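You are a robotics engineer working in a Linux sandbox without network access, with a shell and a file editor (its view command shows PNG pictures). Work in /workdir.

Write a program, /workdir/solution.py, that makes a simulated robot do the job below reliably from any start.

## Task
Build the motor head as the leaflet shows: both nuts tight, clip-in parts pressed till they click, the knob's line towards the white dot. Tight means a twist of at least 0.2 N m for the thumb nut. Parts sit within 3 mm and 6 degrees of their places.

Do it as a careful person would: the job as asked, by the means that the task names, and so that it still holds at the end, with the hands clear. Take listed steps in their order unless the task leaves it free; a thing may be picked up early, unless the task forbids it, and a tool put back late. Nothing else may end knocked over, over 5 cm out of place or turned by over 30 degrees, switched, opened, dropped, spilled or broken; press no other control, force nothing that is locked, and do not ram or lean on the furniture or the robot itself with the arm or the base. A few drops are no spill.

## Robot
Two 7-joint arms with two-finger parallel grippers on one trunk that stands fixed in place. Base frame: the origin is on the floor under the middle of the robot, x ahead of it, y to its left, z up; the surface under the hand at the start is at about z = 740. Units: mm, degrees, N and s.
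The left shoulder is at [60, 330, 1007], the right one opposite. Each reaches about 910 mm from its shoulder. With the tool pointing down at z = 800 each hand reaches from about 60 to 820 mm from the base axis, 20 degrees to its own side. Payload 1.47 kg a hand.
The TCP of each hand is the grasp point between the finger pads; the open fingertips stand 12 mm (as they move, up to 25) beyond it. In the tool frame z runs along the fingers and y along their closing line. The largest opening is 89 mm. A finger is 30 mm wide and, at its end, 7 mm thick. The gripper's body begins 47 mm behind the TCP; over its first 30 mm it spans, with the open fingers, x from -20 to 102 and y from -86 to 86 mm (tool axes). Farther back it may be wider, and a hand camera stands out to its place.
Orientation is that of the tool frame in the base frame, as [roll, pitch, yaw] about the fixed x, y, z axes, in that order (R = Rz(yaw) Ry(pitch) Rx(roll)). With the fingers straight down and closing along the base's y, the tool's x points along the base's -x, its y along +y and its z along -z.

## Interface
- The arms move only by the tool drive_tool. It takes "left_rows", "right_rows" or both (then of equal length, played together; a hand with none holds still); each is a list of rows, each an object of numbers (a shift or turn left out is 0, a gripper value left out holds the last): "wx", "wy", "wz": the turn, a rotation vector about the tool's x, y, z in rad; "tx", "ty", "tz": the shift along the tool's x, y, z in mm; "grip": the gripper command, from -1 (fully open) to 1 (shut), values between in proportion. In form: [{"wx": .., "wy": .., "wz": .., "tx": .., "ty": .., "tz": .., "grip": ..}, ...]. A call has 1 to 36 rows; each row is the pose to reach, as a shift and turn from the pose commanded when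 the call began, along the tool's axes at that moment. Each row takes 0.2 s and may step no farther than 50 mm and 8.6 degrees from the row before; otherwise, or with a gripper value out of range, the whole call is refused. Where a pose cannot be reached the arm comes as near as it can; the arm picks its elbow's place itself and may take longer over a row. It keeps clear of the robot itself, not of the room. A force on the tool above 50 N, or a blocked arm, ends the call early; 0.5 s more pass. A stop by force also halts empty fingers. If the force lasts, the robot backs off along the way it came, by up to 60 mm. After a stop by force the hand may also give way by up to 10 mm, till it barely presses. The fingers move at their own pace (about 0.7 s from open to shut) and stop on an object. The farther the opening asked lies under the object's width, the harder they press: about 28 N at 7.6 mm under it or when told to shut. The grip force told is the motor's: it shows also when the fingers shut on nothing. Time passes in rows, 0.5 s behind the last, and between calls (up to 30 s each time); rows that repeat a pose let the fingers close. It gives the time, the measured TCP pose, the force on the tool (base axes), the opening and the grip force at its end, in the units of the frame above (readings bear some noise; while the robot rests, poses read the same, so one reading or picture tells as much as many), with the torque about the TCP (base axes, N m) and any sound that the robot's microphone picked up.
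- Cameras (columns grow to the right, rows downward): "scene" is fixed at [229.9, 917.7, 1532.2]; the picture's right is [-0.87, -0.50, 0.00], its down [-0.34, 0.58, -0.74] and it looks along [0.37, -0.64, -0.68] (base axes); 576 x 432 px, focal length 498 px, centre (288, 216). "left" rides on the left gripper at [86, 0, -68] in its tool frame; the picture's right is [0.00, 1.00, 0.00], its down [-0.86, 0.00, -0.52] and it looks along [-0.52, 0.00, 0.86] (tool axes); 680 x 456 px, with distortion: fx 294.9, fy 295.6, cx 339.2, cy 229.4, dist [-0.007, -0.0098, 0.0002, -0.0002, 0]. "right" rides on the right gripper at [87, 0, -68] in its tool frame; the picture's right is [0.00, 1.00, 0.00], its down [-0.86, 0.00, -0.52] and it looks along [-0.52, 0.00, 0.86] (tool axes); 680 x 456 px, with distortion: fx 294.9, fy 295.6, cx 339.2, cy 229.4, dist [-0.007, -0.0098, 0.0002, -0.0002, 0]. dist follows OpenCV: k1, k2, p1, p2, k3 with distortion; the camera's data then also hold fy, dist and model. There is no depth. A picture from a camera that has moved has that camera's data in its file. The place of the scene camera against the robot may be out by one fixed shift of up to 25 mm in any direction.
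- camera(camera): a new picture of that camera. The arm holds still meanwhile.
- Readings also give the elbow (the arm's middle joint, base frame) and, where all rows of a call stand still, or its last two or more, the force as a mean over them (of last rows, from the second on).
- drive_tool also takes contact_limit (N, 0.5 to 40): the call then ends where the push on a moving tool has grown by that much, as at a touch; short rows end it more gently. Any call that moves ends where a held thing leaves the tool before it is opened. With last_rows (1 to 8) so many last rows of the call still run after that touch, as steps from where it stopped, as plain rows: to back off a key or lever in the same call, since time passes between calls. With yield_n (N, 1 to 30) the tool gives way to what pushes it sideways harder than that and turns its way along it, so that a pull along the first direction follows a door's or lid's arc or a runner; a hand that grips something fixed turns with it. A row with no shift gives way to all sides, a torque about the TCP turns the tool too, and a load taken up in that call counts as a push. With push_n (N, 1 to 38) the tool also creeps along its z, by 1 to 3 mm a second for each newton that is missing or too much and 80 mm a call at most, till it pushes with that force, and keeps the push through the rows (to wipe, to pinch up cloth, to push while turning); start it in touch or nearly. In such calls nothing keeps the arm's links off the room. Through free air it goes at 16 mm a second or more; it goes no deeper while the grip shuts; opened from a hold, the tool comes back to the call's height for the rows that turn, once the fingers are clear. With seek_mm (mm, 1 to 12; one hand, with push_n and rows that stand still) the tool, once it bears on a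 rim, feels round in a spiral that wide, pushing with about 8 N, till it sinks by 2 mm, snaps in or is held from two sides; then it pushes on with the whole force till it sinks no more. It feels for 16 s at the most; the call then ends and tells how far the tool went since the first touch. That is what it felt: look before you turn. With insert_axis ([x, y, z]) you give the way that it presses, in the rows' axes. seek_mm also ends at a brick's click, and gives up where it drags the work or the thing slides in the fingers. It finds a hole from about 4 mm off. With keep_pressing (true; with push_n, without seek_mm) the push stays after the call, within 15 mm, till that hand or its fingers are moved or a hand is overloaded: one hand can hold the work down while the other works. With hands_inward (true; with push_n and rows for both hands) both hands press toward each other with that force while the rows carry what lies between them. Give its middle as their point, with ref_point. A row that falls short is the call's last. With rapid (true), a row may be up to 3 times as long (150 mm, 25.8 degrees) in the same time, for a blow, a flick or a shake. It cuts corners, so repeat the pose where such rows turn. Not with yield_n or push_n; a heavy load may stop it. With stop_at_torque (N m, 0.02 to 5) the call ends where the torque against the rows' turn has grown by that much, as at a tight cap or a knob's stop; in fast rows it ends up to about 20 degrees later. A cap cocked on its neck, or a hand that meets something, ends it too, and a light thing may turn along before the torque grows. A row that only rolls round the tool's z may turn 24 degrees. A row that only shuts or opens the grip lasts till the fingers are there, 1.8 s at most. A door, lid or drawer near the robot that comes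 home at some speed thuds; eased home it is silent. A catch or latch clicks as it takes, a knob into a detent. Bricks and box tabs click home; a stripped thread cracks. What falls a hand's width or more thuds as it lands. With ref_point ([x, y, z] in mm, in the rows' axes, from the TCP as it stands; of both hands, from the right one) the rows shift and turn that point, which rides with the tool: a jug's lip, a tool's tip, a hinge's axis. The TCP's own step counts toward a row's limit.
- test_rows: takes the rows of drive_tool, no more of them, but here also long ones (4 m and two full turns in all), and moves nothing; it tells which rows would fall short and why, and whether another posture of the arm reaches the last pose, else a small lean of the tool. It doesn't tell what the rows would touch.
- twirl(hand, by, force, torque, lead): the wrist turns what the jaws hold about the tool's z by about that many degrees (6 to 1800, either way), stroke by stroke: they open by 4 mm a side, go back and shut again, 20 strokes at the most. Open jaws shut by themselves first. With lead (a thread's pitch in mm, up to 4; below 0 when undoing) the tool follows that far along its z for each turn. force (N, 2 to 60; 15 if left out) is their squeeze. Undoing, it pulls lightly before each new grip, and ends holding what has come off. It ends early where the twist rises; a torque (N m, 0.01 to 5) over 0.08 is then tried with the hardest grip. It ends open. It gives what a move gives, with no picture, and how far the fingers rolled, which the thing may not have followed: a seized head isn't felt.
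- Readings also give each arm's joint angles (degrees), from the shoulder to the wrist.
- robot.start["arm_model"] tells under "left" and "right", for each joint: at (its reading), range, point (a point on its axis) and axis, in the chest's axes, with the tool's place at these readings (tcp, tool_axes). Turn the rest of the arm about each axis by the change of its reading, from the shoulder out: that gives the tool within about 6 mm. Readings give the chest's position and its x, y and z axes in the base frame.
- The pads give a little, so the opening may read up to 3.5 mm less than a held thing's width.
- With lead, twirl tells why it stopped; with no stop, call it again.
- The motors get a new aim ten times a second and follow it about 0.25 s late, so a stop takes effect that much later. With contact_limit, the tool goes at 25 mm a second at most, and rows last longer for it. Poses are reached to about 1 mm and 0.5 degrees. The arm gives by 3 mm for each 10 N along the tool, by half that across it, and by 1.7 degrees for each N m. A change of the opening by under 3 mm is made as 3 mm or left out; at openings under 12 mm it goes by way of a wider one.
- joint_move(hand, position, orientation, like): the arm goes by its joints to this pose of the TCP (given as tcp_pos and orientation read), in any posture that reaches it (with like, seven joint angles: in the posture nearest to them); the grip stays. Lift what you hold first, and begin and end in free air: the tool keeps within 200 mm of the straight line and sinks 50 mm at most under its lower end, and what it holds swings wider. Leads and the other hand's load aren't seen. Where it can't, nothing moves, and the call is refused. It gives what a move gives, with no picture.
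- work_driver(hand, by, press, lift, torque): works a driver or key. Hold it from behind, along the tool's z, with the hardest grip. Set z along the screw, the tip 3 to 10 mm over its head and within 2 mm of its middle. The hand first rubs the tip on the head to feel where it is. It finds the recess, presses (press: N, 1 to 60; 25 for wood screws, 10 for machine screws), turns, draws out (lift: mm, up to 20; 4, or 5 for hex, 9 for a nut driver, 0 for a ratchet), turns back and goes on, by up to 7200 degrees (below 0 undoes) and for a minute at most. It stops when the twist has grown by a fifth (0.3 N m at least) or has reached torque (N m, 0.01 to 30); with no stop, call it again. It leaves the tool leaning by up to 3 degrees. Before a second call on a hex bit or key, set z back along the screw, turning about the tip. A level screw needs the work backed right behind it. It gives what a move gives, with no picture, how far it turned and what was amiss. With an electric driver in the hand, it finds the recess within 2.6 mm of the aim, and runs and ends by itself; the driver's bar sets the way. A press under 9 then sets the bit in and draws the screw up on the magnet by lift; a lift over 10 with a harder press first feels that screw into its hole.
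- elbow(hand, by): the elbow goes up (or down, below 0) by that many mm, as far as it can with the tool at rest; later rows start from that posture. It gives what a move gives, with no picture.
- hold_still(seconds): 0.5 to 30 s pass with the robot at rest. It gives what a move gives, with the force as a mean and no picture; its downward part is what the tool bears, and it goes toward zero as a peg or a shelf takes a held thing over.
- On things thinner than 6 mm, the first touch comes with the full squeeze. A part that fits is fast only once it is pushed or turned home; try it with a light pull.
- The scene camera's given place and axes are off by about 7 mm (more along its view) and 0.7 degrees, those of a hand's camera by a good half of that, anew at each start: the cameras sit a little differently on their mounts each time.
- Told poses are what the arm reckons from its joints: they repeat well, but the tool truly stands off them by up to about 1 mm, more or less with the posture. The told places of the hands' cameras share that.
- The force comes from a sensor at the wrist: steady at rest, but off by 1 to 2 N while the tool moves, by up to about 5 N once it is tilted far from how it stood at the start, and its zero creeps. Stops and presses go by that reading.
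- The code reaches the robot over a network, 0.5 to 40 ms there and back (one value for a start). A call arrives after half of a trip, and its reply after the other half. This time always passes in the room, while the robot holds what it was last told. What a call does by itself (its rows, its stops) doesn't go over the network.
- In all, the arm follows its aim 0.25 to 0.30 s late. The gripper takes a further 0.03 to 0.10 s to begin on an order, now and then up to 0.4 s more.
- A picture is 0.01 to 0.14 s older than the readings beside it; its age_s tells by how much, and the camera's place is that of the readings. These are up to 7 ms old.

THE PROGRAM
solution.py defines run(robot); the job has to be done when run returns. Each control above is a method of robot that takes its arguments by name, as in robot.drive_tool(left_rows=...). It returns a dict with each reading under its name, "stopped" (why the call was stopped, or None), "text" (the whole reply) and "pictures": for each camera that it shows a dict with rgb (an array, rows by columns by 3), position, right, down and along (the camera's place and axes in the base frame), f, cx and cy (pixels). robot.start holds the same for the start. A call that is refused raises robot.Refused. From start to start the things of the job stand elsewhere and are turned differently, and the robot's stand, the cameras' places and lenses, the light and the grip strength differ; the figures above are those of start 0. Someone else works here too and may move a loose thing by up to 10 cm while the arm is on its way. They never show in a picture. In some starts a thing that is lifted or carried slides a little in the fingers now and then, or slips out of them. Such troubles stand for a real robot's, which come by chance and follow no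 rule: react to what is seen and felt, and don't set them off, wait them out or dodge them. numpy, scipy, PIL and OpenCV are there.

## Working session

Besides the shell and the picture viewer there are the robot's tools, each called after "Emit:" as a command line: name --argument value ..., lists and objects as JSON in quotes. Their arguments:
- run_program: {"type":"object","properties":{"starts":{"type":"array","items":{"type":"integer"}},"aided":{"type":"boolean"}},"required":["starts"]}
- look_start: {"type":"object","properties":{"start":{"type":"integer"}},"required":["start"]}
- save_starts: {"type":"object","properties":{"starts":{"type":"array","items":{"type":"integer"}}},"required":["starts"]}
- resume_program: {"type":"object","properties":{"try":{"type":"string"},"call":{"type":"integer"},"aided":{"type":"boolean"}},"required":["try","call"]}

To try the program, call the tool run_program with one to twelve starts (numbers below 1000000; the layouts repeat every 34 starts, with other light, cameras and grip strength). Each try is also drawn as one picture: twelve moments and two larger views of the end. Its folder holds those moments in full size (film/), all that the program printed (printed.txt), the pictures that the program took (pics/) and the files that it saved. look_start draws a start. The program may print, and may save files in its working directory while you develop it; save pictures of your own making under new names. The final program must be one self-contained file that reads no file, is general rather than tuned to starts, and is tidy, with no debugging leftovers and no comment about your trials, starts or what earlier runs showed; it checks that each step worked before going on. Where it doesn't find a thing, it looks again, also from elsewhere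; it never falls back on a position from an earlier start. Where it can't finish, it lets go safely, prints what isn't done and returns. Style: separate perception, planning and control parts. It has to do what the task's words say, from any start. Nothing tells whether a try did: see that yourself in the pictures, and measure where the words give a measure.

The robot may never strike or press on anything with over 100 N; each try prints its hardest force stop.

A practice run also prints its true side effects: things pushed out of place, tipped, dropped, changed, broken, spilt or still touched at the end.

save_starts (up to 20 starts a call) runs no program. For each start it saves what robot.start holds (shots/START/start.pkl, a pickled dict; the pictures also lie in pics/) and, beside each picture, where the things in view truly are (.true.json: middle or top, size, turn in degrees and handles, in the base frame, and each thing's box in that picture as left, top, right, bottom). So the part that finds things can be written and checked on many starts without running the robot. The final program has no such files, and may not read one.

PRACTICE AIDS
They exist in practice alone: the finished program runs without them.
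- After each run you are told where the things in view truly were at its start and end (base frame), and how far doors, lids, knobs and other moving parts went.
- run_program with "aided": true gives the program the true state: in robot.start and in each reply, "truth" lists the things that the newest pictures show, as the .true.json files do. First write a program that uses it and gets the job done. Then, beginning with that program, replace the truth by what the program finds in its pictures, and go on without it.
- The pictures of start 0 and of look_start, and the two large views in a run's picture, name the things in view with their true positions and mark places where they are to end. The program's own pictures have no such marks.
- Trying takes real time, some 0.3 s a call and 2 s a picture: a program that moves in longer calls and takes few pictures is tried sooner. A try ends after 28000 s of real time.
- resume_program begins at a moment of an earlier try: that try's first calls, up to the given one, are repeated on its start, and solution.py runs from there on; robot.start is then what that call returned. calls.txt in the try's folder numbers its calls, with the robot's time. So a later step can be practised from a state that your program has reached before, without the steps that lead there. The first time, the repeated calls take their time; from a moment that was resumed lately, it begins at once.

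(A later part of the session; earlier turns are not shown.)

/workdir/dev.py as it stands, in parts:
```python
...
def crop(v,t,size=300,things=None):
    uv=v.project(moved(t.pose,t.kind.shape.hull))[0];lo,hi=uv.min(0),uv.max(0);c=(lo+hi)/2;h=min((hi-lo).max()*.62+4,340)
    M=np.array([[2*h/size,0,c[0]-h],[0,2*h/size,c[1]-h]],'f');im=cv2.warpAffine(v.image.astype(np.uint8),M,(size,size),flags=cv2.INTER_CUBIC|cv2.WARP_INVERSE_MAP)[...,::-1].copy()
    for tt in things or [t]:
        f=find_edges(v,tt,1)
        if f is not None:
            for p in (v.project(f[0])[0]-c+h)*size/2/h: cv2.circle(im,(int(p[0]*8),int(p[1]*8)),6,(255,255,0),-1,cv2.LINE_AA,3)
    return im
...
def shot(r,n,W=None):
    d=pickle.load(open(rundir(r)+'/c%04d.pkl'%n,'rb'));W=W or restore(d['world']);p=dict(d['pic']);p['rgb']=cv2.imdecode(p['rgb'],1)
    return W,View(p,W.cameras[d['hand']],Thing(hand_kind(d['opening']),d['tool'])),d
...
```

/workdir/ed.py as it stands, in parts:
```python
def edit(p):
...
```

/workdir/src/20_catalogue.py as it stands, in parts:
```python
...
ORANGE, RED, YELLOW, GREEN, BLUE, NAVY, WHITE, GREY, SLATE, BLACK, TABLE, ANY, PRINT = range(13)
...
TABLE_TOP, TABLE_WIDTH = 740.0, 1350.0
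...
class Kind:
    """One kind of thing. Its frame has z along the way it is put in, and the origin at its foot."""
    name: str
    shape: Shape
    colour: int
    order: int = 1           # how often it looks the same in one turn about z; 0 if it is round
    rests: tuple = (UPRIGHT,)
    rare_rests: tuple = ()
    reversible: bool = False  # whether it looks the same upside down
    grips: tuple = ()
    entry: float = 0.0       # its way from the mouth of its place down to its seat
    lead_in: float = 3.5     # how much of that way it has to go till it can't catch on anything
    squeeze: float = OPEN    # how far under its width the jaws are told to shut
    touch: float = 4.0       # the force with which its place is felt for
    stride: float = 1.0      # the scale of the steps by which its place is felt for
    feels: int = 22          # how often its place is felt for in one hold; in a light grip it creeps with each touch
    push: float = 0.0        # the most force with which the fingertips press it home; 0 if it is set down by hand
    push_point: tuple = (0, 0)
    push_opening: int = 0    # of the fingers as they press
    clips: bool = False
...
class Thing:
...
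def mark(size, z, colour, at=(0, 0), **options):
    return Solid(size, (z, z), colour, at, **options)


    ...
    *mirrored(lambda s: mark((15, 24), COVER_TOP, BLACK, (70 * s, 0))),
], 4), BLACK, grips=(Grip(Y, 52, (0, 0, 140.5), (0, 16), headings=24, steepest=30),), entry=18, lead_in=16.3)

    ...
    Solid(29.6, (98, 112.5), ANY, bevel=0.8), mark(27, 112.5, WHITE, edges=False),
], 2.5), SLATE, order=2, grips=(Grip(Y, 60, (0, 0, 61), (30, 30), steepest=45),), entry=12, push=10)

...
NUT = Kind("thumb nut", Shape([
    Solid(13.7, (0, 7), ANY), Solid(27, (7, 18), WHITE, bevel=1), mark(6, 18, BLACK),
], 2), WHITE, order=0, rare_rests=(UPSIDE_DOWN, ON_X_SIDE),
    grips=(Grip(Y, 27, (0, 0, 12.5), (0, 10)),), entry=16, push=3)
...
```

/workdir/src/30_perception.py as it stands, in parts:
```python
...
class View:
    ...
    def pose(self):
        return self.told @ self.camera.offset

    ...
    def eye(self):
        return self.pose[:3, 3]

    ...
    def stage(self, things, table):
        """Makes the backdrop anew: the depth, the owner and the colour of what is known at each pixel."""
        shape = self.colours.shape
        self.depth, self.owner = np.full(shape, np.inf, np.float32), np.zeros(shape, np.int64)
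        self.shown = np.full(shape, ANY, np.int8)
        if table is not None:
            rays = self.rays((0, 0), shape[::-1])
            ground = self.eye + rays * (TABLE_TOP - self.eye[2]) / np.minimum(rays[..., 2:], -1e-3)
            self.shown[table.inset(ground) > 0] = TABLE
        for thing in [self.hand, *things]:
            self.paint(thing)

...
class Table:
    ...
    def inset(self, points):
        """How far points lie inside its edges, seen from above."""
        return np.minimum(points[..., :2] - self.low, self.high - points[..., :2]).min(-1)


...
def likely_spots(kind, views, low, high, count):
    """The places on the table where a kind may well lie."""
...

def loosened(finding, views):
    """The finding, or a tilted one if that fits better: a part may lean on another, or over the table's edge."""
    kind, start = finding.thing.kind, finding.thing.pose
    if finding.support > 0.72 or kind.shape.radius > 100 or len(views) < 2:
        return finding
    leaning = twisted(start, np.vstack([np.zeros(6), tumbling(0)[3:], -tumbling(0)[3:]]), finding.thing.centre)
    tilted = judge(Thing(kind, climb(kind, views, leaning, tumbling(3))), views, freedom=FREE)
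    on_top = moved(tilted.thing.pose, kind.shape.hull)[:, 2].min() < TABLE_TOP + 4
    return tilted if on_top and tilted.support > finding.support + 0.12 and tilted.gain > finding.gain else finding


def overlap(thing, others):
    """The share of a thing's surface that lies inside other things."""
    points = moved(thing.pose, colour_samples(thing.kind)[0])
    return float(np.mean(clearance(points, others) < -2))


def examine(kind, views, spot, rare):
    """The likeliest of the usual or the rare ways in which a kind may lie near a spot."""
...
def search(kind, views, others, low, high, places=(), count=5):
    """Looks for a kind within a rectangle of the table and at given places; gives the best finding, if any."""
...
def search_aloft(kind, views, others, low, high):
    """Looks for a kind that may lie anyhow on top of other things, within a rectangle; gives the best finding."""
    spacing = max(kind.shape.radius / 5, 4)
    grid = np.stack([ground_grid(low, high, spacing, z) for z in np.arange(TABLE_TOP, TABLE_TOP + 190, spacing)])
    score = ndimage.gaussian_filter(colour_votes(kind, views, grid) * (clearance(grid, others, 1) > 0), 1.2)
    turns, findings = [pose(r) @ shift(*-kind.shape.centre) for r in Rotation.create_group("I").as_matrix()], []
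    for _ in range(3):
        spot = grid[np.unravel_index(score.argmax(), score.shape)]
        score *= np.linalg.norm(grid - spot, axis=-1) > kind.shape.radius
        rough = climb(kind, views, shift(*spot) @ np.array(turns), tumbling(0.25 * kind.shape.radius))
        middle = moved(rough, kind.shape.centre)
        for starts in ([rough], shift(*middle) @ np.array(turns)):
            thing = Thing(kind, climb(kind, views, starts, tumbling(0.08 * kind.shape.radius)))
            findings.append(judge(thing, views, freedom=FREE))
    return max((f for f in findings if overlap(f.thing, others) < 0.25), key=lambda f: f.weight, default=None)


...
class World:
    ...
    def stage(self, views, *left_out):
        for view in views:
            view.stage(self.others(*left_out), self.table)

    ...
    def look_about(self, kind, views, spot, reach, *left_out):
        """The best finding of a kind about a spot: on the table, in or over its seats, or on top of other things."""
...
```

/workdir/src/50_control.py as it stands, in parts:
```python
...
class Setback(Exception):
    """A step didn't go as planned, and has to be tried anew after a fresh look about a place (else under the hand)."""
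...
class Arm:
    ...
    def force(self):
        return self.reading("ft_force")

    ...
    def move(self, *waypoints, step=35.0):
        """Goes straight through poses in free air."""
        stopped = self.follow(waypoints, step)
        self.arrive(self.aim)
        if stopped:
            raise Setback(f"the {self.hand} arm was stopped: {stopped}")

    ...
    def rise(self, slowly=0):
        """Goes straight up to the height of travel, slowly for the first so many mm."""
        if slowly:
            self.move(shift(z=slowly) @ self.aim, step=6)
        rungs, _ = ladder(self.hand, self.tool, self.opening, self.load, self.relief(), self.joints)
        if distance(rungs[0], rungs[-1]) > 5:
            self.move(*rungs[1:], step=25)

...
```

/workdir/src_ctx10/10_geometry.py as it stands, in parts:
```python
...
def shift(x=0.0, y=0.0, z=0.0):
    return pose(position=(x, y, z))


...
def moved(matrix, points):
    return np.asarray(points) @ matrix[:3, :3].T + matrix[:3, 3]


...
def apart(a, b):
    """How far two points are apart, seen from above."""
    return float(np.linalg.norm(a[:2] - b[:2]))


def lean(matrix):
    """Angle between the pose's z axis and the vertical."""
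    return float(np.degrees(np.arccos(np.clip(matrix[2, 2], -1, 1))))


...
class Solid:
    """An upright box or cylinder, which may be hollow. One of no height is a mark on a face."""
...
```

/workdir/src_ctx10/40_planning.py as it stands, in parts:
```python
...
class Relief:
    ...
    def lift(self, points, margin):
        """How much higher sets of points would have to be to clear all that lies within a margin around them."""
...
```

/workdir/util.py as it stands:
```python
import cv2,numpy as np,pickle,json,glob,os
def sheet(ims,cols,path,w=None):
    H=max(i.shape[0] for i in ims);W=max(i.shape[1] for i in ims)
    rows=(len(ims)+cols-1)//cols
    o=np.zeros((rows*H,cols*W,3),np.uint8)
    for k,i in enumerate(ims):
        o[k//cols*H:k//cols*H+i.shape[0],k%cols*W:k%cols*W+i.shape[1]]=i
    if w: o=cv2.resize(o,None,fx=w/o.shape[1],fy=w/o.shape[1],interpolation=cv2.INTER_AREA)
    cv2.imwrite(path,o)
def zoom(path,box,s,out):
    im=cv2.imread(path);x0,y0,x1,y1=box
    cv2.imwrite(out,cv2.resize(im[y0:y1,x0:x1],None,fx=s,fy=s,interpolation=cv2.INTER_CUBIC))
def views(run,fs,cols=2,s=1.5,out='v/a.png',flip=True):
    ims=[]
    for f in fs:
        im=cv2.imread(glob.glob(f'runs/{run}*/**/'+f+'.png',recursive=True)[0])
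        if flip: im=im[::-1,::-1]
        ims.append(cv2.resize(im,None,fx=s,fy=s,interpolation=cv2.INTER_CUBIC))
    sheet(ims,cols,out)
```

```bash
cd /workdir && awk '/FLIPPED call 645/,/slipped out of the fingers call 720/' runs/040_start79/log.txt | cut -c1-330 | grep -vE "^ (track|gone|DIFF)" | head -90
```

```text
FLIPPED call 645
TRANSFER thumb nut [495.32 -37.72 744.92] lean 16 left tilt 16>0 w27 to cover
  #646 1372s r drive 2r tx=7.87 ty=1.75 tz=-8.11 wy=-0.00  p[ 459.4 -139.6  949.9] F[-0.5  0.  -1.2] w88.7 g0.2  
  #647 1375s r joint dq3 p[ 269.2 -620.2 1080.6] F[-0.4  0.3 -0.5] w88.7 g0.1  
  #648 1376s l drive 2r grip=-1.00  p[ 270.2  619.8 1080.1] F[-0.1 -0.2  0. ] w88.7 g0.1  
  #649 1378s l joint dq0 p[ 420.2  539.2 1052.7] F[ 0.  -0.2  0.2] w88.7 g0.0  
  #650 1380s l joint dq1 p[490.1 -31.9 938.3] F[ 0.5 -0.3  0.1] w88.7 g0.1  
  #651 camera
  #652 1385s l drive 15r tx=-15.83 ty=-3.69 tz=62.11 contact_limit=6 p[494.3 -31.2 875. ] F[ 0.  -0.1  0.2] w88.7 g0.1  
  #653 camera
  #654 1387s l drive 2r grip=0.17  p[494.3 -31.2 874.9] F[ 0.  -0.1  0.1] w36.9 g0.0  
  #655 1388s l drive 2r tx=-0.75 ty=1.52 tz=0.73  p[492.7 -31.6 874.2] F[ 0.  -0.1  0.1] w36.9 g0.0  
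  #656 1392s l drive 21r tx=-26.59 ty=-2.94 tz=96.02 contact_limit=5 p[492.7 -32.1 774.2] F[ 0.  -0.2  0.1] w36.9 g0.0  
  #657 1394s l drive 5r tx=-1.07 ty=-0.12 tz=3.85 contact_limit=5 p[492.6 -32.1 769.9] F[ 0.1 -0.1  0. ] w36.9 g0.0  
  #658 1395s l drive 2r grip=1.00  p[492.7 -32.1 770. ] F[ 0.  -0.2  0.3] w27.2 g27.7  
  #659 1397s l drive 5r tx=5.34 ty=0.59 tz=-19.27  p[492.9 -32.1 790.5] F[ 0.2 -0.1 -0.2] w27.2 g28.3  
  #660 1399s l drive 9r tx=44.91 ty=5.03 tz=-160.37  p[492.4 -32.1 957. ] F[ 0.1  0.  -0.2] w27.2 g27.5  
  #661 1403s l joint dq1 p[665.4 191.7 956.8] F[-0.1 -0.1  0.1] w27.2 g28.0  
  #662 camera
 hand thumb nut q1.1 s0.43 d[-0.11 -0.2  -0.11] r[ 0.01 -1.65  0.  ]; q1.8 s0.73 d[ 0.12 -0.56  0.12] r[ -0.   -12.01  -0.  ]; i043_hand
 hold thumb nut change 0.24 s0.43 q1.1 dw0.0
 HELD thumb nut true-model in tool [-0.7  0.3 -4.2] tilt 164/0 yaw -132.0/165.8
  #664 1404s l drive 2r tx=0.49 ty=0.59 tz=0.50 contact_limit=6 p[665.6 192.3 956.3] F[ 0.  -0.1  0.1] w27.2 g28.0  
  #665 camera
 hand thumb nut q0.8 s0.38 d[-0.06 -0.14 -0.06] r[ 0.01 -1.87  0.  ]; q1.4 s0.62 d[ 0.2 -0.4  0.2] r[ 0.01 -9.5   0.  ]; i045_hand
 hold thumb nut change 0.15 s0.38 q0.8 dw0.0
 HELD thumb nut true-model in tool [-0.2  0.3 -4.7] tilt 164/0 yaw -132.0/165.7
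  #667 1406s l drive 2r tx=0.44 ty=0.03 tz=5.00  p[665.6 192.4 951.3] F[0.  0.1 0.1] w27.2 g27.9  
  #668 1407s l drive 6r tz=14.00 contact_limit=3.5 p[665.5 192.5 936.8] F[-0.1 -0.1  0.1] w27.2 g27.6  
  #669 1412s l drive 22r tz=25.00 contact_limit=4.0 p[665.8 193.1 921.1] F[0.4 0.3 0.7] w27.2 g28.4 STOP 
 peck thumb nut aim [0. 0.] at [-0.45  0.19  6.13] gap 0.0
  #670 1414s l drive 12r tz=12.13 contact_limit=12.0 p[665.9 193.  920.7] F[ 0.3 -0.2  0.5] w27.2 g28.0 STOP 
 lowered thumb nut 5.73
  #671 1436s l twirl  p[667.7 189.9 922.4] F[ 0.  -0.3  0.2] w13.7 g28.1 STOP fingers rolled: 300.0 | strokes: 2 | stopped: the grip shut on nothing
  #672 1495s l twirl  p[666.4 190.  919.6] F[ 0.  -0.1 -0.2] w20.7 g0.0  fingers rolled: 1070.0 | strokes: 7
  #673 1562s l twirl  p[667.1 190.  916. ] F[-0.1 -0.1 -0.2] w20.3 g0.0  fingers rolled: 1080.0 | strokes: 7
  #674 1587s l twirl  p[666.4 190.3 916. ] F[ 0.  -0.1 -0.4] w20.3 g0.0 STOP fingers rolled: 140.0 | strokes: 3 | stopped: it turns too hard, or the strokes slip, at about 0.22 N m
  #675 1651s l twirl  p[666.2 190.7 916. ] F[ 0.   0.  -0.3] w21.7 g0.0  fingers rolled: 930.0 | strokes: 6
SETBACK the nut didn't come tight call 675
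  #677 1653s l drive 4r tx=-0.31 ty=-0.18 tz=-15.00  p[666.7 190.3 930.7] F[ 0.  -0.1 -0.3] w21.7 g0.0  
  #678 1654s l drive 2r tx=-0.99 ty=-0.68 tz=-23.20  p[667.1 189.7 953.9] F[ 0.  -0.1 -0.1] w21.7 g0.1  
  #679 1656s l drive 2r grip=-1.00  p[667.  189.6 953.8] F[ 0.  -0.1 -0.2] w88.3 g0.0  
  #680 1658s l joint dq0 p[ 694.3  282.  1034.1] F[ 0.1 -0.5 -0.1] w88.3 g0.0  
  #681 camera
  #682 1661s l joint dq2 p[ 609.6  238.  1042.5] F[ 0.1 -0.1  0. ] w88.3 g0.0  
  #683 camera
  #684 1663s l joint dq0 p[ 673.5  150.7 1051.3] F[-0.1  0.  -0.3] w88.3 g0.0  
  #685 camera
 refind thumb nut q5.3 s0.69 [665.54 189.23 884.71] lean 33 i055_refind
 known 8719.57 0.46 14695.43
TRANSFER thumb nut [665.54 189.23 884.71] lean 33 left tilt 3>30 w27 to table [615. 400. 740.]
  #686 1673s l joint dq2 p[668.  191.2 938.5] F[-0.1 -0.2  0.1] w88.3 g0.0  
  #687 camera
  #688 1675s l drive 4r tx=0.54 ty=-0.42 tz=-10.38 contact_limit=6 p[668.2 191.3 948.7] F[-0.1 -0.1 -0.2] w88.3 g0.0  
  #689 camera
  #690 1676s l drive 2r grip=0.17  p[668.3 191.3 948.5] F[-0.1 -0.1 -0.2] w37.6 g0.1  
  #691 1677s l drive 2r tx=-0.03 ty=0.36 wz=-0.02  p[668.2 191.3 948.5] F[ 0.   0.1 -0.2] w37.6 g0.0  
  #692 1680s l drive 9r tx=-1.86 ty=0.15 tz=35.95 contact_limit=5 p[668.3 191.4 912.4] F[-0.1  0.   0. ] w37.6 g0.0  
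  #693 1681s l drive 5r tx=-0.21 ty=0.02 tz=3.99 contact_limit=5 p[668.1 191.3 908. ] F[ 0.   0.  -0.1] w37.6 g0.0  
  #694 1682s l drive 2r grip=1.00  p[667.9 191.6 908.1] F[-2.   0.9  1.3] w27.6 g28.2  
  #695 1684s l drive 5r tx=1.03 ty=-0.09 tz=-19.97  p[664.3 188.8 923.4] F[ -2.1  -2.4 -17.9] w27.6 g27.9  
  #696 1685s l drive 3r tx=1.94 ty=0.17 tz=-32.69  p[665.  190.1 955.1] F[ -1.9  -2.4 -20.2] w27.6 g28.0  
  #697 1687s l joint dq148 p[669.2 219.2 973.6] F[ 0.  -1.1  1.1] w0.0 g23.2 STOP stopped (left hand): the held thing left the tool; the commanded pose is now the measured one
  #698 1688s l drive 2r grip=0.17  p[668.5 221.4 966.6] F[-0.1 -0.1 -0.2] w36.9 g0.0  
SETBACK the thumb nut slipped out of the fingers call 698
  #700 1690s l drive 4r tx=-0.26 ty=-0.21 tz=-15.00  p[668.3 221.7 981.7] F[-0.1 -0.1 -0.1] w36.9 g0.1  
  #701 1691s l drive 2r grip=-1.00  p[668.4 221.7 981.5] F[-0.3  0.  -0.1] w88.7 g0.1  
  #702 1693s l joint dq2 p[ 656.5  332.7 1006.6] F[-0.3  0.  -0.3] w88.7 g0.1  
  #703 camera
  #704 1695s l joint dq4 p[ 628.2  206.2 1031.7] F[ 0.1  0.1 -0.3] w88.7 g0.1  
  #705 camera
  #706 1698s l joint dq2 p[ 708.4  214.7 1033.3] F[-0.2 -0.1  0. ] w88.7 g0.0  
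  #707 camera
 find thumb nut q1.6 s0.55 [897.17 370.96 753.5 ]
 refind thumb nut q5.1 s0.70 [679.98 239.56 890.48] lean 167 i067_refind
 refind thumb nut q5.0 s0.64 [679.53 237.48 884.7 ] lean 29 i068_refind
 known 16058.47 0.71 15772.72
 plan thumb nut 63.42
TRANSFER thumb nut [679.98 239.56 890.48] lean 167 left tilt 87>15 w27 to table [510.5    7.79 753.5 ]
  #708 1729s l joint dq3 p[ 664.7  215.2 1018. ] F[ 0.1 -0.1 -0.2] w88.7 g0.0  
  #709 1731s l joint dq0 p[677.9 260.  986.4] F[-0.1 -0.4 -0.6] w88.7 g0.0  
  #710 camera
  #711 1734s l drive 10r tx=-43.06 ty=4.19 tz=1.66 contact_limit=6 p[678.  260.9 942.9] F[-0.2 -0.4 -0.2] w88.7 g0.0  
  #712 camera
  #713 1736s l drive 2r grip=0.17  p[677.9 260.9 942.8] F[-0.2 -0.3 -0.3] w36.9 g0.0  
  #714 1737s l drive 2r tx=-0.15 ty=-1.26 tz=-0.57 wx=-0.08 wy=0.01  p[679.  261.4 942.8] F[-0.4 -0.4 -0.5] w36.9 g0.1  
  #715 1739s l drive 9r tx=-35.80 ty=3.41 tz=1.70 contact_limit=5 p[679.2 261.5 907. ] F[-0.2 -0.4 -0.2] w36.9 g0.1  
  #716 1741s l drive 5r tx=-3.98 ty=0.38 tz=0.19 contact_limit=5 p[679.  261.6 903.2] F[-0.2 -0.4 -0.2] w36.9 g0.1  
  #717 1742s l drive 2r grip=1.00  p[679.1 261.6 903.2] F[-0.4 -0.4 -0.1] w27.2 g27.4  
  #718 1744s l drive 5r tx=19.89 ty=-1.89 tz=-0.94  p[677.  260.3 915.8] F[ -2.   -2.6 -18.4] w27.2 g27.9  
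```

```bash
cd /workdir && ./py - <<'E'
from dev import *
ims=[]
for n in (533,535,640,642,644,651,653,681,683,685):
    W,v,d=shot('040',n)
    c=(469,-92,749) if n<540 else (495,-36,749) if n<660 else (665,190,889)
    t=Thing(NUT,shift(*c)@shift(z=-9));v.stage([],None)
    ims.append(crop(v,t,260,things=[Thing(NUT,shift(0,0,-500))]))
sheet(ims,5,'v/a.png')
E
```

```text
(no output)
```

View /workdir/v/a.png

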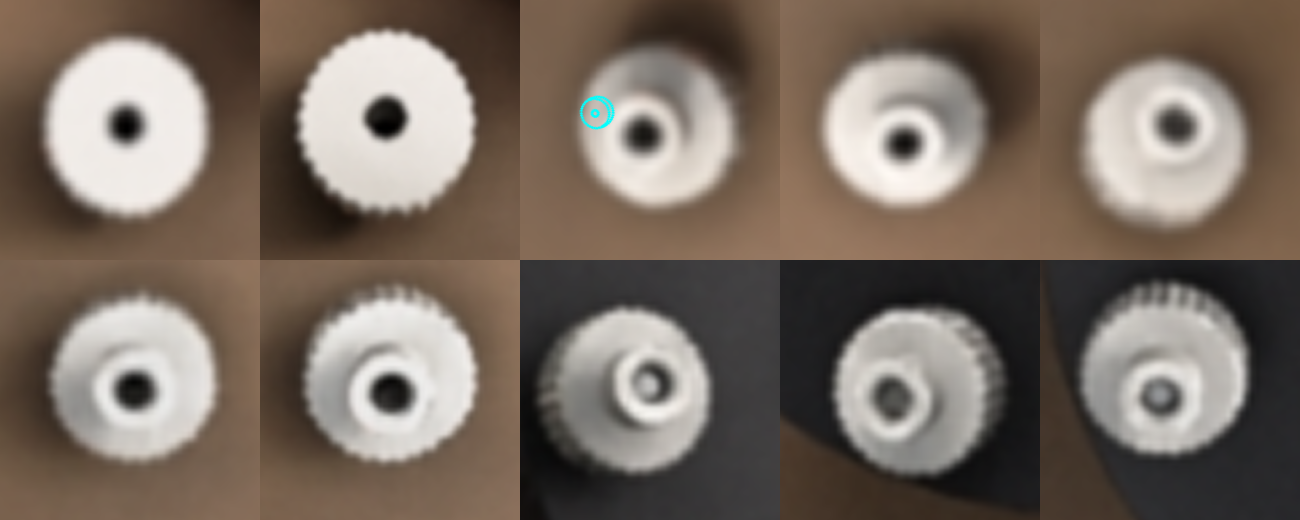

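```bash
cd /workdir && sed -n 1,295p src/10_geometry.py | sed -n 125,295p
```

```text
    def clearance(self, points):
        local = points - self.centre
        side = self._across(local, self.half)
        if self.hole is not None:
            side = np.maximum(side, -self._across(local, self.hole))
        end = np.abs(local[..., 2]) - self.half[2]
        return np.hypot(np.maximum(side, 0), np.maximum(end, 0)) + np.minimum(np.maximum(side, end), 0)

    def _span(self, start, ray, half):
        """Where rays enter and leave the endless prism over an outline."""
        if self.round:
            a = ray[:, 0] ** 2 + ray[:, 1] ** 2 + 1e-12
            b = (start[..., 0] * ray[:, 0] + start[..., 1] * ray[:, 1]) / a
            square = b * b - (start[..., 0] ** 2 + start[..., 1] ** 2 - half[0] ** 2) / a
            root = np.sqrt(np.maximum(square, 0))
            return -b - root, -b + root
        middle, reach = -start[..., :2] / ray[:, :2], half[:2] / np.abs(ray[:, :2])
        return (middle - reach).max(1), (middle + reach).min(1)

    def hit(self, start, ray):
        """How far rays go till they meet this solid (inf where they miss it)."""
        start = start - self.centre
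        near, far = self._span(start, ray, self.half)
        middle, reach = -start[..., 2] / ray[:, 2], max(self.half[2], 0.02) / np.abs(ray[:, 2])
        near = np.maximum(np.maximum(near, middle - reach), 0)
        far = np.minimum(far, middle + reach)
        if self.hole is not None:
            into, out = self._span(start, ray, self.hole)
            near = np.where((into <= near) & (near < out), out, near)
        return np.where(near < far, near, np.inf)

    def _outline(self, half, spacing):
        """Points along an outline, with their outward normals."""
        if self.round:
            count = max(12, int(2 * np.pi * half[0] / spacing))
            angles = (np.arange(count) + 0.5) * 2 * np.pi / count
            normals = np.stack([np.cos(angles), np.sin(angles), 0 * angles], 1)
            return normals * half[0], normals
        points, normals = [], []
        for normal, along, out, length in ((X, Y, half[0], half[1]), (Y, X, half[1], half[0])):
            for sign, step in itertools.product((1, -1), spread(length, spacing)):
                points.append(sign * out * normal + step * along)
                normals.append(sign * normal)
        return np.array(points), np.array(normals)

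    def edge_samples(self, spacing):
        """Rows of (point on the edge's core, the normals of its two faces, rounding radius)."""
        rows = []

        def add(points, first, second, radius):
            points, first, second = np.broadcast_arrays(points + self.centre, first, second)
            rows.append(np.c_[points, first, second, np.full(len(points), radius)])

        core = self.half - self.bevel
        points, normals = self._outline(core, spacing)
        for up in (1,) if self.flat else (1, -1):
            add(points + up * core[2] * Z, up * Z, normals, self.bevel)
            if self.hole is not None:
                inner, outward = self._outline(self.hole, spacing)
                add(inner + up * self.half[2] * Z, up * Z, -outward, 0.0)
        if not self.round and self.half[2] > 2:
            heights = spread(core[2], spacing)[:, None] * Z
            for a, b in itertools.product((1, -1), repeat=2):
                add(heights + core * (a, b, 0), a * X, b * Y, self.bevel)
        return np.vstack(rows)

    def surface_samples(self, spacing):
        """Points spread over the faces, and their normals."""
        points, normals = [], []
        outlines = [(self.half, 1)] + ([(self.hole, -1)] if self.hole is not None else [])
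        for half, sign in [] if self.flat else outlines:
            ring, outward = self._outline(half, spacing)
            for height in spread(self.half[2], spacing):
                points.append(ring + height * Z)
                normals.append(sign * outward)
        face = np.array([(x, y, 0) for x in spread(self.half[0], spacing) for y in spread(self.half[1], spacing)])
        if self.hole is not None:
            face = np.vstack([face[self._across(face, self.hole) > 0.5],
                              self._outline((self.hole + self.half[:2]) / 2, 2 * spacing)[0]])
        face = face[self._across(face, self.half) < 0]
        for up in (1,) if self.flat else (1, -1):
            points.append(face + up * self.half[2] * Z)
            normals.append(np.tile(up * Z, (len(face), 1)))
        return np.vstack(points) + self.centre, np.vstack(normals)

    def hull_points(self):
        """Corners of the solid's convex hull."""
        if self.round:
            angles = np.arange(24) * np.pi / 12
            ring = np.stack([np.cos(angles), np.sin(angles), 0 * angles], 1) * self.half[0]
        else:
            ring = np.array([(1, 1, 0), (1, -1, 0), (-1, -1, 0), (-1, 1, 0)]) * self.half
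        return np.vstack([ring + self.half[2] * Z, ring - self.half[2] * Z]) + self.centre


def spread(half, spacing):
    """Evenly spread values between -half and half."""
    count = max(1, int(round(2 * half / spacing)))
    return (np.arange(count) + 0.5) * 2 * half / count - half


class Shape:
    """A rigid union of solids, with points sampled on its edges and faces."""

    def __init__(self, solids, spacing=3.0):
        self.solids = solids
        self.bulk = [s for s in solids if not s.flat]
        self.hull = np.vstack([s.hull_points() for s in solids])
        self.low, self.high = self.hull.min(0), self.hull.max(0)
        self.centre = (self.low + self.high) / 2
        self.radius = float(np.linalg.norm(self.hull - self.centre, axis=1).max())
        edges, faces = [], []
        for index, solid in enumerate(solids):
            others = [s for s in self.bulk if s is not solid]
            if solid.edges:
                rows = solid.edge_samples(spacing)
                first, second = rows[:, 3:6], rows[:, 6:9]
                corner = rows[:, :3] + rows[:, 9:] * (first + second)
                bare = self._outside(others, corner + 0.3 * (first - second))
                if not solid.flat:
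                    bare &= self._outside(others, corner + 0.3 * (second - first))
                edges.append(np.c_[rows, np.full(len(rows), index)][bare])
            points, normals = solid.surface_samples(spacing)
            marks = [s for s in solids[index + 1:] if s.flat]
            bare = self._outside(others, points + 0.2 * normals) & self._outside(marks, points, 0.05)
            faces.append(np.c_[points, normals, np.full(len(points), index)][bare])
        self.edges = np.vstack(edges) if edges else np.zeros((0, 11))
        faces = np.vstack(faces)
        self.points, self.normals, self.owner = faces[:, :3], faces[:, 3:6], faces[:, 6].astype(int)
        self.spacing = spacing

    @staticmethod
    def _outside(solids, points, margin=0.0):
        free = np.ones(len(points), bool)
        for solid in solids:
            free &= solid.clearance(points) > margin
        return free

    def clearance(self, points):
        return np.min([solid.clearance(points) for solid in self.bulk], 0)

    def hit(self, start, ray):
        ray = np.where(np.abs(ray) < 1e-9, 1e-9, ray)
        return np.min([solid.hit(start, ray) for solid in self.bulk], 0)

    def contours(self, eye):
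        """The edges that face an eye: points, tangents, probes just off the solid, solid indices, outline flags."""
        core, first, second = self.edges[:, :3], self.edges[:, 3:6], self.edges[:, 6:9]
        radius, owner = self.edges[:, 9:10], self.edges[:, 10].astype(int)
        sight, tangent, middle = unit(eye - core), np.cross(first, second), unit(first + second)
        mark = np.array([s.flat for s in self.solids])[owner]
        front, other = dot(first, sight) > 0, dot(second, sight) > 0
        outline = (front != other) & ~mark
        grazing = unit(np.cross(tangent, sight))
        grazing *= np.sign(dot(grazing, middle))[:, None]
        normal = np.where(outline[:, None], grazing, middle)
        keep = (front | (other & ~mark)) & (np.abs(dot(tangent, sight)) < 0.95)
        probe = core + radius * (first + second) + 0.3 * middle
        parts = [[a[keep] for a in (core + radius * normal, tangent, probe, owner, outline)]]
        for index, solid in enumerate(self.solids):
            towards = (eye - solid.centre) * (1, 1, 0)
            span = np.linalg.norm(towards)
            if solid.round and solid.edges and solid.half[2] > 1.5 and span > 1.2 * solid.half[0]:
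                heights = spread(solid.half[2] - solid.bevel, self.spacing)[:, None] * Z
                for sign in (1, -1):
                    side = turn(Z, sign * np.degrees(np.arccos(solid.half[0] / span)))[:3, :3] @ towards / span
                    line = solid.centre + heights + side * solid.half[0]
                    parts.append([line, np.tile(Z, (len(line), 1)), line + 0.3 * side,
                                  np.full(len(line), index), np.ones(len(line), bool)])
        return [np.concatenate(column) for column in zip(*parts)]
```

```bash
cd /workdir && cp -r src src_ctx11 && cat ed.py && ./py - <<'E'
import glob,re,collections
# force after first lift, per kind
F=collections.defaultdict(list);G=collections.defaultdict(list)
for f in glob.glob('runs/03[3-5]*/log.txt'):
    L=open(f).read().split('\n');k=None
    for i,l in enumerate(L):
        if l.startswith('TRANSFER'): k=l[9:l.index('[')].strip();st=0
        m=re.search(r'drive (\d+)r (.*?) p\[(.*?)\] F\[(.*?)\] w([\d.]+) g([\d.-]+)',l)
        if k and m:
            if 'contact_limit=5' in m[2]: st=1;f0=float(m[4].split()[2])
            elif st==1 and 'grip' in m[2]: st=2;f1=float(m[4].split()[2]);g=float(m[6])
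            elif st==2 and 'grip' not in m[2]:
                F[k].append(round(float(m[4].split()[2])-f0,1));G[k].append((g,float(m[6])));k=None
for k in F: print(k,len(F[k]),sorted(F[k])[:4],max(F[k]),'grip',sorted(g for g,_ in G[k])[:3],sorted(g for _,g in G[k])[:3])
E
grep -h "twirl" runs/03[3-5]*/log.txt | sed 's/.*strokes: [0-9]*//' | sort | uniq -c
```

```text
def edit(p):
    import glob
    p=glob.glob('/workdir/src/%s*'%p)[0] if p[0].isdigit() else p
    def rep(a,b):
        s=open(p).read();assert s.count(a)==1,(a,s.count(a));open(p,'w').write(s.replace(a,b))
    def cut(a,b,new):
        s=open(p).read();assert s.count(a)==1,(a,s.count(a));i=s.index(a);j=s.index(b,i+1) if b else len(s);open(p,'w').write(s[:i]+new+s[j:])
    return rep,cut
     60 
     30  | stopped: the twist at the wrist rose to the torque asked for
```

```bash
cd /workdir && ./py - <<'E'
import glob,re,collections
F=collections.defaultdict(list);G=collections.defaultdict(list)
for f in glob.glob('runs/03[0-9]*/log.txt'):
    L=open(f).read().split('\n');k=None
    for i,l in enumerate(L):
        if l.startswith('TRANSFER'): k=l[9:l.index('[')].strip();st=0
        m=re.search(r'drive (\d+)r (.*?) p\[(.*?)\] F\[(.*?)\] w([\d.]+)( g([\d.-]+))?',l)
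        if k and m:
            if 'contact_limit=5' in m[2]: st=1;f0=float(m[4].split()[2])
            elif st==1 and 'grip' in m[2]: st=2;f1=float(m[4].split()[2]);g=m[7]
            elif st==2 and 'grip' not in m[2]:
                F[k].append(round(float(m[4].split()[2])-f0,1))
                if g: G[k].append((float(g),float(m[7])))
                k=None
for k in F: print(k,len(F[k]),sorted(F[k])[:4],max(F[k]),'grip',sorted(G[k])[:3])
E
ls -d runs/03[6-9]* runs/04*; grep -hE "hold_|grip=" runs/03[789]*/log.txt | cut -c1-150 | head -40
```

```text
cord post 96 [-0.9, -0.6, -0.6, -0.6] 0.2 grip []
speed board 80 [-1.0, -0.9, -0.9, -0.9] 0.1 grip []
capacitor 68 [-0.9, -0.7, -0.7, -0.7] 0.0 grip []
relay 109 [-2.0, -1.0, -0.8, -0.8] 0.3 grip []
silencer 91 [-0.7, -0.6, -0.5, -0.5] 0.4 grip []
exhaust filter 45 [-0.9, -0.8, -0.7, -0.7] 0.0 grip []
gasket 45 [-1.1, -0.9, -0.9, -0.9] 0.0 grip []
motor 40 [-12.0, -11.9, -11.8, -11.7] -10.7 grip []
motor mount 54 [-0.8, -0.6, -0.6, -0.6] 0.3 grip []
cover 50 [-7.8, -7.6, -7.1, -7.0] 0.2 grip []
thumb nut 65 [-0.8, -0.8, -0.7, -0.7] 0.4 grip []
pilot lens 58 [-4.5, -0.7, -0.7, -0.5] 0.2 grip []
rocker 41 [-0.5, -0.5, -0.5, -0.5] 0.2 grip []
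knob 31 [-0.7, -0.6, -0.6, -0.5] 0.1 grip []
air filter pad 28 [-0.9, -0.6, -0.5, -0.5] 0.4 grip []
vent cap 27 [-0.6, -0.4, -0.4, -0.4] 0.2 grip []
handle 28 [-3.4, -3.0, -2.7, -1.4] -0.2 grip []
runs/036_start69
runs/036_start71
runs/036_start85
runs/036_start88
runs/036_start90
runs/036_start96
runs/037_start71
runs/038_start71
runs/039_start90
runs/040_start79grep: runs/03[789]*/log.txt: No such file or directory
```

```bash
cd /workdir && tail -n 40 runs/03[789]*/printed.txt | cut -c1-200 | head -90
```

```text
==> runs/037_start71/printed.txt <==
start 1431.2 [445.6, -264.7, 949.1] [179.9, 15.0, -174.9] w 17.3 gf 4.8 F [-1.2, 1.2, 0.1] None []
Traceback (most recent call last):
  File "solution.py", line 6, in run
    for c in ('left','scene'): show(c,robot.camera(camera=c))
                               ~~~~^^^^^^^^^^^^^^^^^^^^^^^^^^
  File "solution.py", line 3, in show
    print(tag, r.get('time'), r['left_tcp_pos'], r['left_orientation'], 'w', r['left_grip_width'], 'gf', r['left_grip_force'], 'F', r['left_ft_force'], r.get('stopped'), [l for l in r['text'].split('\
                              ~^^^^^^^^^^^^^^^^
KeyError: 'left_tcp_pos'

==> runs/038_start71/printed.txt <==
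 still 1434.2 [445.3, -265.9, 821.7] w 31.9 gf 0.1 F [-0.9, 1.1, 0.3] None []
grip16 1435.4 [445.4, -265.9, 822.0] w 17.7 gf 3.4 F [-0.9, 1.1, 0.9] None []
 still 1436.4 [445.4, -265.9, 822.0] w 17.7 gf 4.0 F [-0.9, 1.1, 1.1] None []
grip32 1437.6 [445.3, -265.7, 821.6] w 32.5 gf 0.1 F [-0.9, 1.1, 0.4] None []
 still 1438.6 [445.3, -265.7, 821.6] w 32.5 gf 0.2 F [-0.9, 1.0, 0.3] None []
grip16 1440.3 [445.2, -265.8, 822.1] w 13.1 gf 27.3 F [-1.1, 1.3, 0.5] None []
 still 1441.3 [445.3, -265.9, 822.2] w 16.7 gf 9.9 F [-0.9, 1.3, 0.8] None []
grip32 1442.5 [445.2, -265.7, 821.7] w 32.5 gf 0.0 F [-1.1, 1.1, 0.3] None []
 still 1443.5 [445.2, -265.7, 821.7] w 32.5 gf 0.0 F [-1.1, 1.2, 0.2] None []
grip14 1445.6 [445.1, -266.0, 822.2] w 16.3 gf 7.0 F [-1.2, 1.4, 2.7] None []
 still 1446.6 [445.1, -266.0, 822.2] w 16.3 gf 6.8 F [-1.2, 1.1, 2.7] None []
grip32 1447.8 [445.1, -266.0, 821.2] w 31.9 gf 0.1 F [-1.1, 1.2, 0.2] None []
 still 1448.8 [445.1, -266.0, 821.2] w 31.9 gf 0.0 F [-1.0, 1.2, 0.3] None []
grip14 1450.5 [445.0, -266.1, 821.6] w 16.0 gf 7.1 F [-1.0, 1.1, 0.5] None []
 still 1451.5 [445.0, -266.2, 821.6] w 16.0 gf 7.4 F [-1.1, 1.2, 0.4] None []
grip32 1452.6 [445.0, -266.2, 821.7] w 31.5 gf 0.0 F [-1.1, 1.1, 0.4] None []
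 still 1453.6 [445.0, -266.2, 821.6] w 31.5 gf 0.1 F [-1.2, 1.1, 0.3] None []
grip12 1455.3 [445.1, -266.3, 822.1] w 15.2 gf 10.1 F [-3.0, 0.7, 2.8] None []
 still 1456.3 [445.3, -266.2, 822.0] w 15.2 gf 10.1 F [-2.9, 0.4, 2.9] None []
grip32 1457.5 [445.0, -265.2, 821.3] w 31.5 gf 0.0 F [-1.0, 1.1, 0.0] None []
 still 1458.5 [445.0, -265.3, 821.4] w 31.5 gf 0.0 F [-1.0, 1.0, 0.0] None []
up100 1461.3 [445.0, -265.2, 921.9] w 31.5 gf 0.0 F [-1.2, 1.1, 0.0] None []
grip16 1462.4 [445.0, -265.2, 921.8] w 15.6 gf 0.1 F [-1.2, 1.2, 0.0] None []
 still 1463.4 [445.0, -265.2, 921.8] w 15.6 gf 0.2 F [-1.2, 1.2, 0.1] None []
grip32 1464.6 [445.0, -265.2, 921.8] w 31.5 gf 0.1 F [-1.2, 1.1, 0.2] None []
 still 1465.6 [445.0, -265.2, 921.8] w 31.5 gf 0.2 F [-1.2, 1.1, 0.0] None []
grip16 1466.7 [445.0, -265.2, 921.8] w 15.6 gf 0.1 F [-1.2, 1.1, 0.1] None []
 still 1467.8 [445.0, -265.2, 921.8] w 15.6 gf 0.0 F [-1.3, 1.1, 0.1] None []
grip32 1468.9 [445.0, -265.2, 921.8] w 31.5 gf 0.0 F [-1.2, 1.2, 0.1] None []
 still 1469.9 [445.0, -265.2, 921.8] w 31.5 gf 0.1 F [-1.3, 1.1, 0.1] None []
grip14 1471.1 [445.0, -265.2, 921.8] w 13.7 gf 0.1 F [-1.3, 1.1, 0.1] None []
 still 1472.1 [445.0, -265.2, 921.8] w 13.7 gf 0.1 F [-1.2, 1.1, 0.2] None []
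grip32 1473.2 [445.0, -265.2, 921.8] w 31.5 gf 0.0 F [-1.2, 1.1, 0.0] None []
 still 1474.2 [445.0, -265.2, 921.8] w 31.5 gf 0.0 F [-1.3, 1.1, -0.1] None []
grip36 1475.4 [445.0, -265.2, 921.8] w 35.5 gf 0.0 F [-1.3, 1.1, 0.1] None []
 still 1476.4 [445.0, -265.2, 921.8] w 35.5 gf 0.1 F [-1.3, 1.1, 0.2] None []
grip50 1477.6 [445.0, -265.2, 921.8] w 49.6 gf 0.0 F [-1.2, 1.0, 0.1] None []
 still 1478.6 [445.0, -265.2, 921.8] w 49.6 gf 0.0 F [-1.2, 1.0, 0.0] None []
grip42 1479.7 [445.0, -265.2, 921.8] w 42.8 gf 0.0 F [-1.2, 1.0, 0.1] None []
 still 1480.7 [445.0, -265.2, 921.8] w 42.8 gf 0.0 F [-1.3, 1.1, 0.1] None []

==> runs/039_start90/printed.txt <==
right [728.2, -414.8, 767.5] w52.6 f0.0
43 w42.9 f0.0 | w42.9 f0.0 | w42.9 f0.1 | w42.9 f0.5 | w52.6 f0.1
43 w42.9 f0.1 | w42.9 f0.1 | w42.9 f0.0 | w42.9 f0.0 | w52.6 f0.1
42.5 w42.9 f0.0 | w42.9 f0.1 | w42.9 f0.0 | w42.9 f0.0 | w52.6 f0.0
42.5 w42.9 f0.0 | w42.9 f0.0 | w42.9 f0.0 | w42.9 f0.1 | w52.6 f0.0
42.5 w42.9 f0.1 | w42.9 f0.1 | w42.9 f0.0 | w42.9 f0.2 | w52.6 f0.0
42.5 w42.9 f0.0 | w42.9 f0.1 | w42.9 f0.1 | w42.9 f0.1 | w52.6 f0.0
42 w42.5 f1.0 | w42.5 f1.5 | w42.5 f0.6 | w42.5 f1.4 | w53.0 f0.2
42 w42.5 f0.4 | w42.5 f0.5 | w42.5 f0.5 | w42.5 f0.3 | w53.0 f0.0
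42 w42.5 f0.2 | w42.5 f0.5 | w42.5 f0.1 | w42.5 f0.3 | w53.4 f0.0
42 w42.5 f0.0 | w42.5 f0.1 | w42.5 f0.0 | w42.5 f0.0 | w53.4 f0.0
41.5 w42.5 f2.5 | w42.5 f1.9 | w42.5 f1.8 | w42.1 f1.8 | w53.0 f0.1
41.5 w42.1 f0.9 | w42.1 f2.0 | w42.1 f1.3 | w42.1 f2.1 | w52.6 f0.1
41.5 w42.5 f1.3 | w42.5 f1.8 | w42.5 f1.6 | w42.5 f1.5 | w53.0 f0.1
41 w40.2 f2.4 | w40.2 f2.6 | w40.2 f1.8 | w40.2 f2.4 | w53.0 f0.1
41 w42.1 f2.1 | w42.1 f2.1 | w42.1 f2.2 | w42.1 f1.7 | w52.6 f0.1
40 w40.6 f2.4 | w41.0 f2.5 | w40.6 f1.7 | w40.6 f1.9 | w53.4 f0.1
40 w40.6 f2.2 | w40.6 f2.2 | w40.6 f2.3 | w40.6 f2.3 | w53.0 f0.0
39 w40.6 f2.9 LEFT | w40.2 f2.3 | w40.2 f2.2 | w40.2 f2.4 | w52.6 f0.1
```

```bash
cd /workdir && ./py - <<'E'
from ed import edit
rep,cut=edit('20')
rep("""    Solid(13.7, (0, 7), ANY), Solid(27, (7, 18), WHITE, bevel=1), mark(6, 18, BLACK),
""","""    Solid(13.7, (0, 7), WHITE, hole=6), Solid(27, (7, 18), WHITE, hole=6, bevel=1), Solid(6, (0, 18), BLACK, edges=False),
""")
rep("""    grips: tuple = ()
""","""    grips: tuple = ()
    weight: float = 1.0      # in N
""")
rep("""steepest=30),), entry=18, lead_in=16.3)""","""steepest=30),), weight=7, entry=18, lead_in=16.3)""")
rep("""steepest=45),), entry=12, push=10)""","""steepest=45),), weight=12, entry=12, push=10)""")
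rep,cut=edit('30')
rep("""        shape = self.colours.shape
""","""        shape, self.table = self.colours.shape, table
""")
rep("""def loosened(finding, views):""",'''def sunk(thing, table):
    """Whether a thing would lie partly inside the table."""
    hull = moved(thing.pose, thing.kind.shape.hull)
    return ((hull[:, 2] < TABLE_TOP - 2 - 0.04 * thing.kind.shape.radius) & (table.inset(hull) > 10)).any()


def loosened(finding, views):''')
rep("""[:, 2].min() < TABLE_TOP + 4
""","""[:, 2].min() < TABLE_TOP + 4 and not sunk(tilted.thing, views[0].table)
""")
rep("""    return max((f for f in findings if overlap(f.thing, others) < 0.25), key=lambda f: f.weight, default=None)
""","""    possible = (f for f in findings if overlap(f.thing, others) < 0.25 and not sunk(f.thing, views[0].table))
    return max(possible, key=lambda f: f.weight, default=None)
""")
E
cat > t_nut.py <<'E'
from dev import *
for ns in ((553,555,557),(579,581,583),(608,610,612),(634,636,638),(640,642,644),(681,683,685),(703,705,707),(725,727,729),(746,748,750)):
    W,v,d=shot('040',ns[0]);V=[v]+[shot('040',n,W)[1] for n in ns[1:]]
    c=np.mean([v.eye+v.pose[:3,2]*((750 if ns[0]<650 else 830)-v.eye[2])/v.pose[2,2] for v in V],0)
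    W.things=[t for t in W.things if not(t.kind is NUT and apart(t.centre,c)<120)]
    W.stage(V);out=[]
    if ns[0]<650:
        sp=likely_spots(NUT,V,c[:2]-50,c[:2]+50,1)[0]
        out=['[lean %.0f q%.1f s%.2f w%.0f]'%(lean(f.thing.pose),f.quality,f.support,f.weight) for r in (False,True) for f in examine(NUT,V,sp,r)]
    f=W.look_about(NUT,V,c,60,None)
    print(ns,f and (f.thing.centre,'lean %.0f q%.1f s%.2f w%.0f'%(lean(f.thing.pose),f.quality,f.support,f.weight)),*out)
E
./py t_nut.py
```

```text
(553, 555, 557) (array([495.48, -34.52, 753.5 ]), 'lean 90 q4.4 s0.83 w5730') [lean 0 q2.5 s0.49 w3486] [lean 180 q2.3 s0.49 w2875] [lean 180 q2.4 s0.51 w2979] [lean 90 q4.4 s0.84 w5758] [lean 90 q2.6 s0.47 w3005]
(579, 581, 583) (array([494.56, -36.06, 749.  ]), 'lean 180 q4.8 s0.81 w9492') [lean 0 q4.3 s0.60 w8570] [lean 180 q4.8 s0.82 w9571] [lean 180 q4.8 s0.81 w9506] [lean 90 q3.8 s0.51 w5756] [lean 90 q3.5 s0.58 w4674]
(608, 610, 612) (array([489.21, -29.38, 753.5 ]), 'lean 90 q4.2 s0.85 w5226') [lean 0 q2.4 s0.56 w2692] [lean 90 q4.3 s0.87 w5301] [lean 90 q2.4 s0.43 w2659]
(634, 636, 638) (array([495.19, -36.44, 749.  ]), 'lean 180 q4.9 s0.82 w9858') [lean 0 q4.2 s0.60 w8463] [lean 180 q4.9 s0.82 w9889] [lean 180 q4.9 s0.83 w9882] [lean 90 q3.7 s0.49 w5602] [lean 90 q3.3 s0.47 w4483]
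(640, 642, 644) (array([494.86, -36.49, 749.  ]), 'lean 180 q4.9 s0.83 w10103') [lean 0 q4.1 s0.54 w8692] [lean 180 q4.8 s0.82 w10091] [lean 180 q4.8 s0.82 w10129] [lean 90 q3.6 s0.44 w5803] [lean 90 q3.6 s0.53 w5465]
(681, 683, 685) (array([666.71, 190.26, 888.41]), 'lean 179 q5.9 s0.93 w19164')
(703, 705, 707) (array([680.36, 238.79, 888.91]), 'lean 178 q6.1 s0.92 w23352')
(725, 727, 729) (array([696.36, 263.86, 888.77]), 'lean 179 q6.0 s0.90 w22939')
(746, 748, 750) (array([711.75, 283.48, 888.7 ]), 'lean 179 q6.1 s0.91 w21935')
```

```bash
cd /workdir && ./py - <<'E'
from ed import edit
rep,cut=edit('30')
rep("if not any(f.sure and (rare or f.support > 0.8) for f in findings):","if not any(f.sure and f.support > (0.74 if rare else 0.8) for f in findings):")
rep,cut=edit('50')
rep("""    def let_go(self):
""",'''    def lift(self):
        """Takes the held part up, unless the load shows that it is fast to something."""
        start, part = self.aim, self.part
        self.move(shift(z=20) @ start, step=6)
        if -self.force[2] > part.kind.weight + 9:
            self.move(start, step=6)
            self.let_go()
            raise Setback(f"the {part.kind.name} is stuck", part.centre)
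        self.rise()

    def let_go(self):
''')
rep,cut=edit('60')
rep("""        arm.rise(20)
        if base is None:""","""        arm.lift()
        if base is None:""")
E
cat t_survey.py; ls worlds | head -40 | tr '\n' ' '
```

```text
from dev import *
for st in map(int,sys.argv[1:]):
    W=World();V,cams,truth=survey(st,W);t=time.time();LOG.clear()
    W.survey(V);out=[]
    out+=['LOST %s q%.1f s%.2f'%(l[1].kind.name,l[2].quality,l[2].support) for l in LOG if l[0]=='track' and l[2].support+.05*np.clip(l[2].quality,0,4)<.72]
    for _,n,f in [l for l in LOG if l[0]=='find'][len(LANDMARKS):]:
        if f is None: out.append(n+' NONE');continue
        th=f.thing;tr=[a for a in truth if NAMES.get(a['name']) is th.kind]
        e=min([np.linalg.norm(th.centre-a['centre']) for a in tr],default=-1)
        if e>2.5 or (f.quality<3.5 or f.support<.6) and th.kind not in(LEAFLET,): out.append('%s q%.1f s%.2f l%d e%.0f'%(n,f.quality,f.support,lean(th.pose),e))
    L=W.of(LEAFLET)[0];W.stage(V,L);out.append('L%.2f'%judge(Thing(LEAFLET,L.pose),V).support)
    old=pickle.load(open(f'worlds_old/{st}.pkl','rb'))[2]
    for n,p in old:
        d=min([np.linalg.norm(x.centre-Thing(KINDS[n],p).centre) for x in W.of(KINDS[n])],default=99)
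        if d>2 and 'leaflet' not in n: out.append('CHANGED %s %.0f'%(n,d))
    print(st,round(time.time()-t),[k.name for k in W.missing()],'; '.join(out),flush=True)
    pickle.dump(({h:(c.offset,c.pivot) for h,c in cams.items()},(W.table.low,W.table.high),[(t.kind.name,t.pose) for t in W.things]),open(f'worlds/{st}.pkl','wb'))
34.pkl 35.pkl 36.pkl 37.pkl 38.pkl 39.pkl 40.pkl 41.pkl 42.pkl 43.pkl 44.pkl 45.pkl 46.pkl 47.pkl 48.pkl 49.pkl 50.pkl 51.pkl 52.pkl 53.pkl 54.pkl 55.pkl 56.pkl 57.pkl 58.pkl 59.pkl 60.pkl 61.pkl 62.pkl 63.pkl 64.pkl 65.pkl 66.pkl 67.pkl 
```

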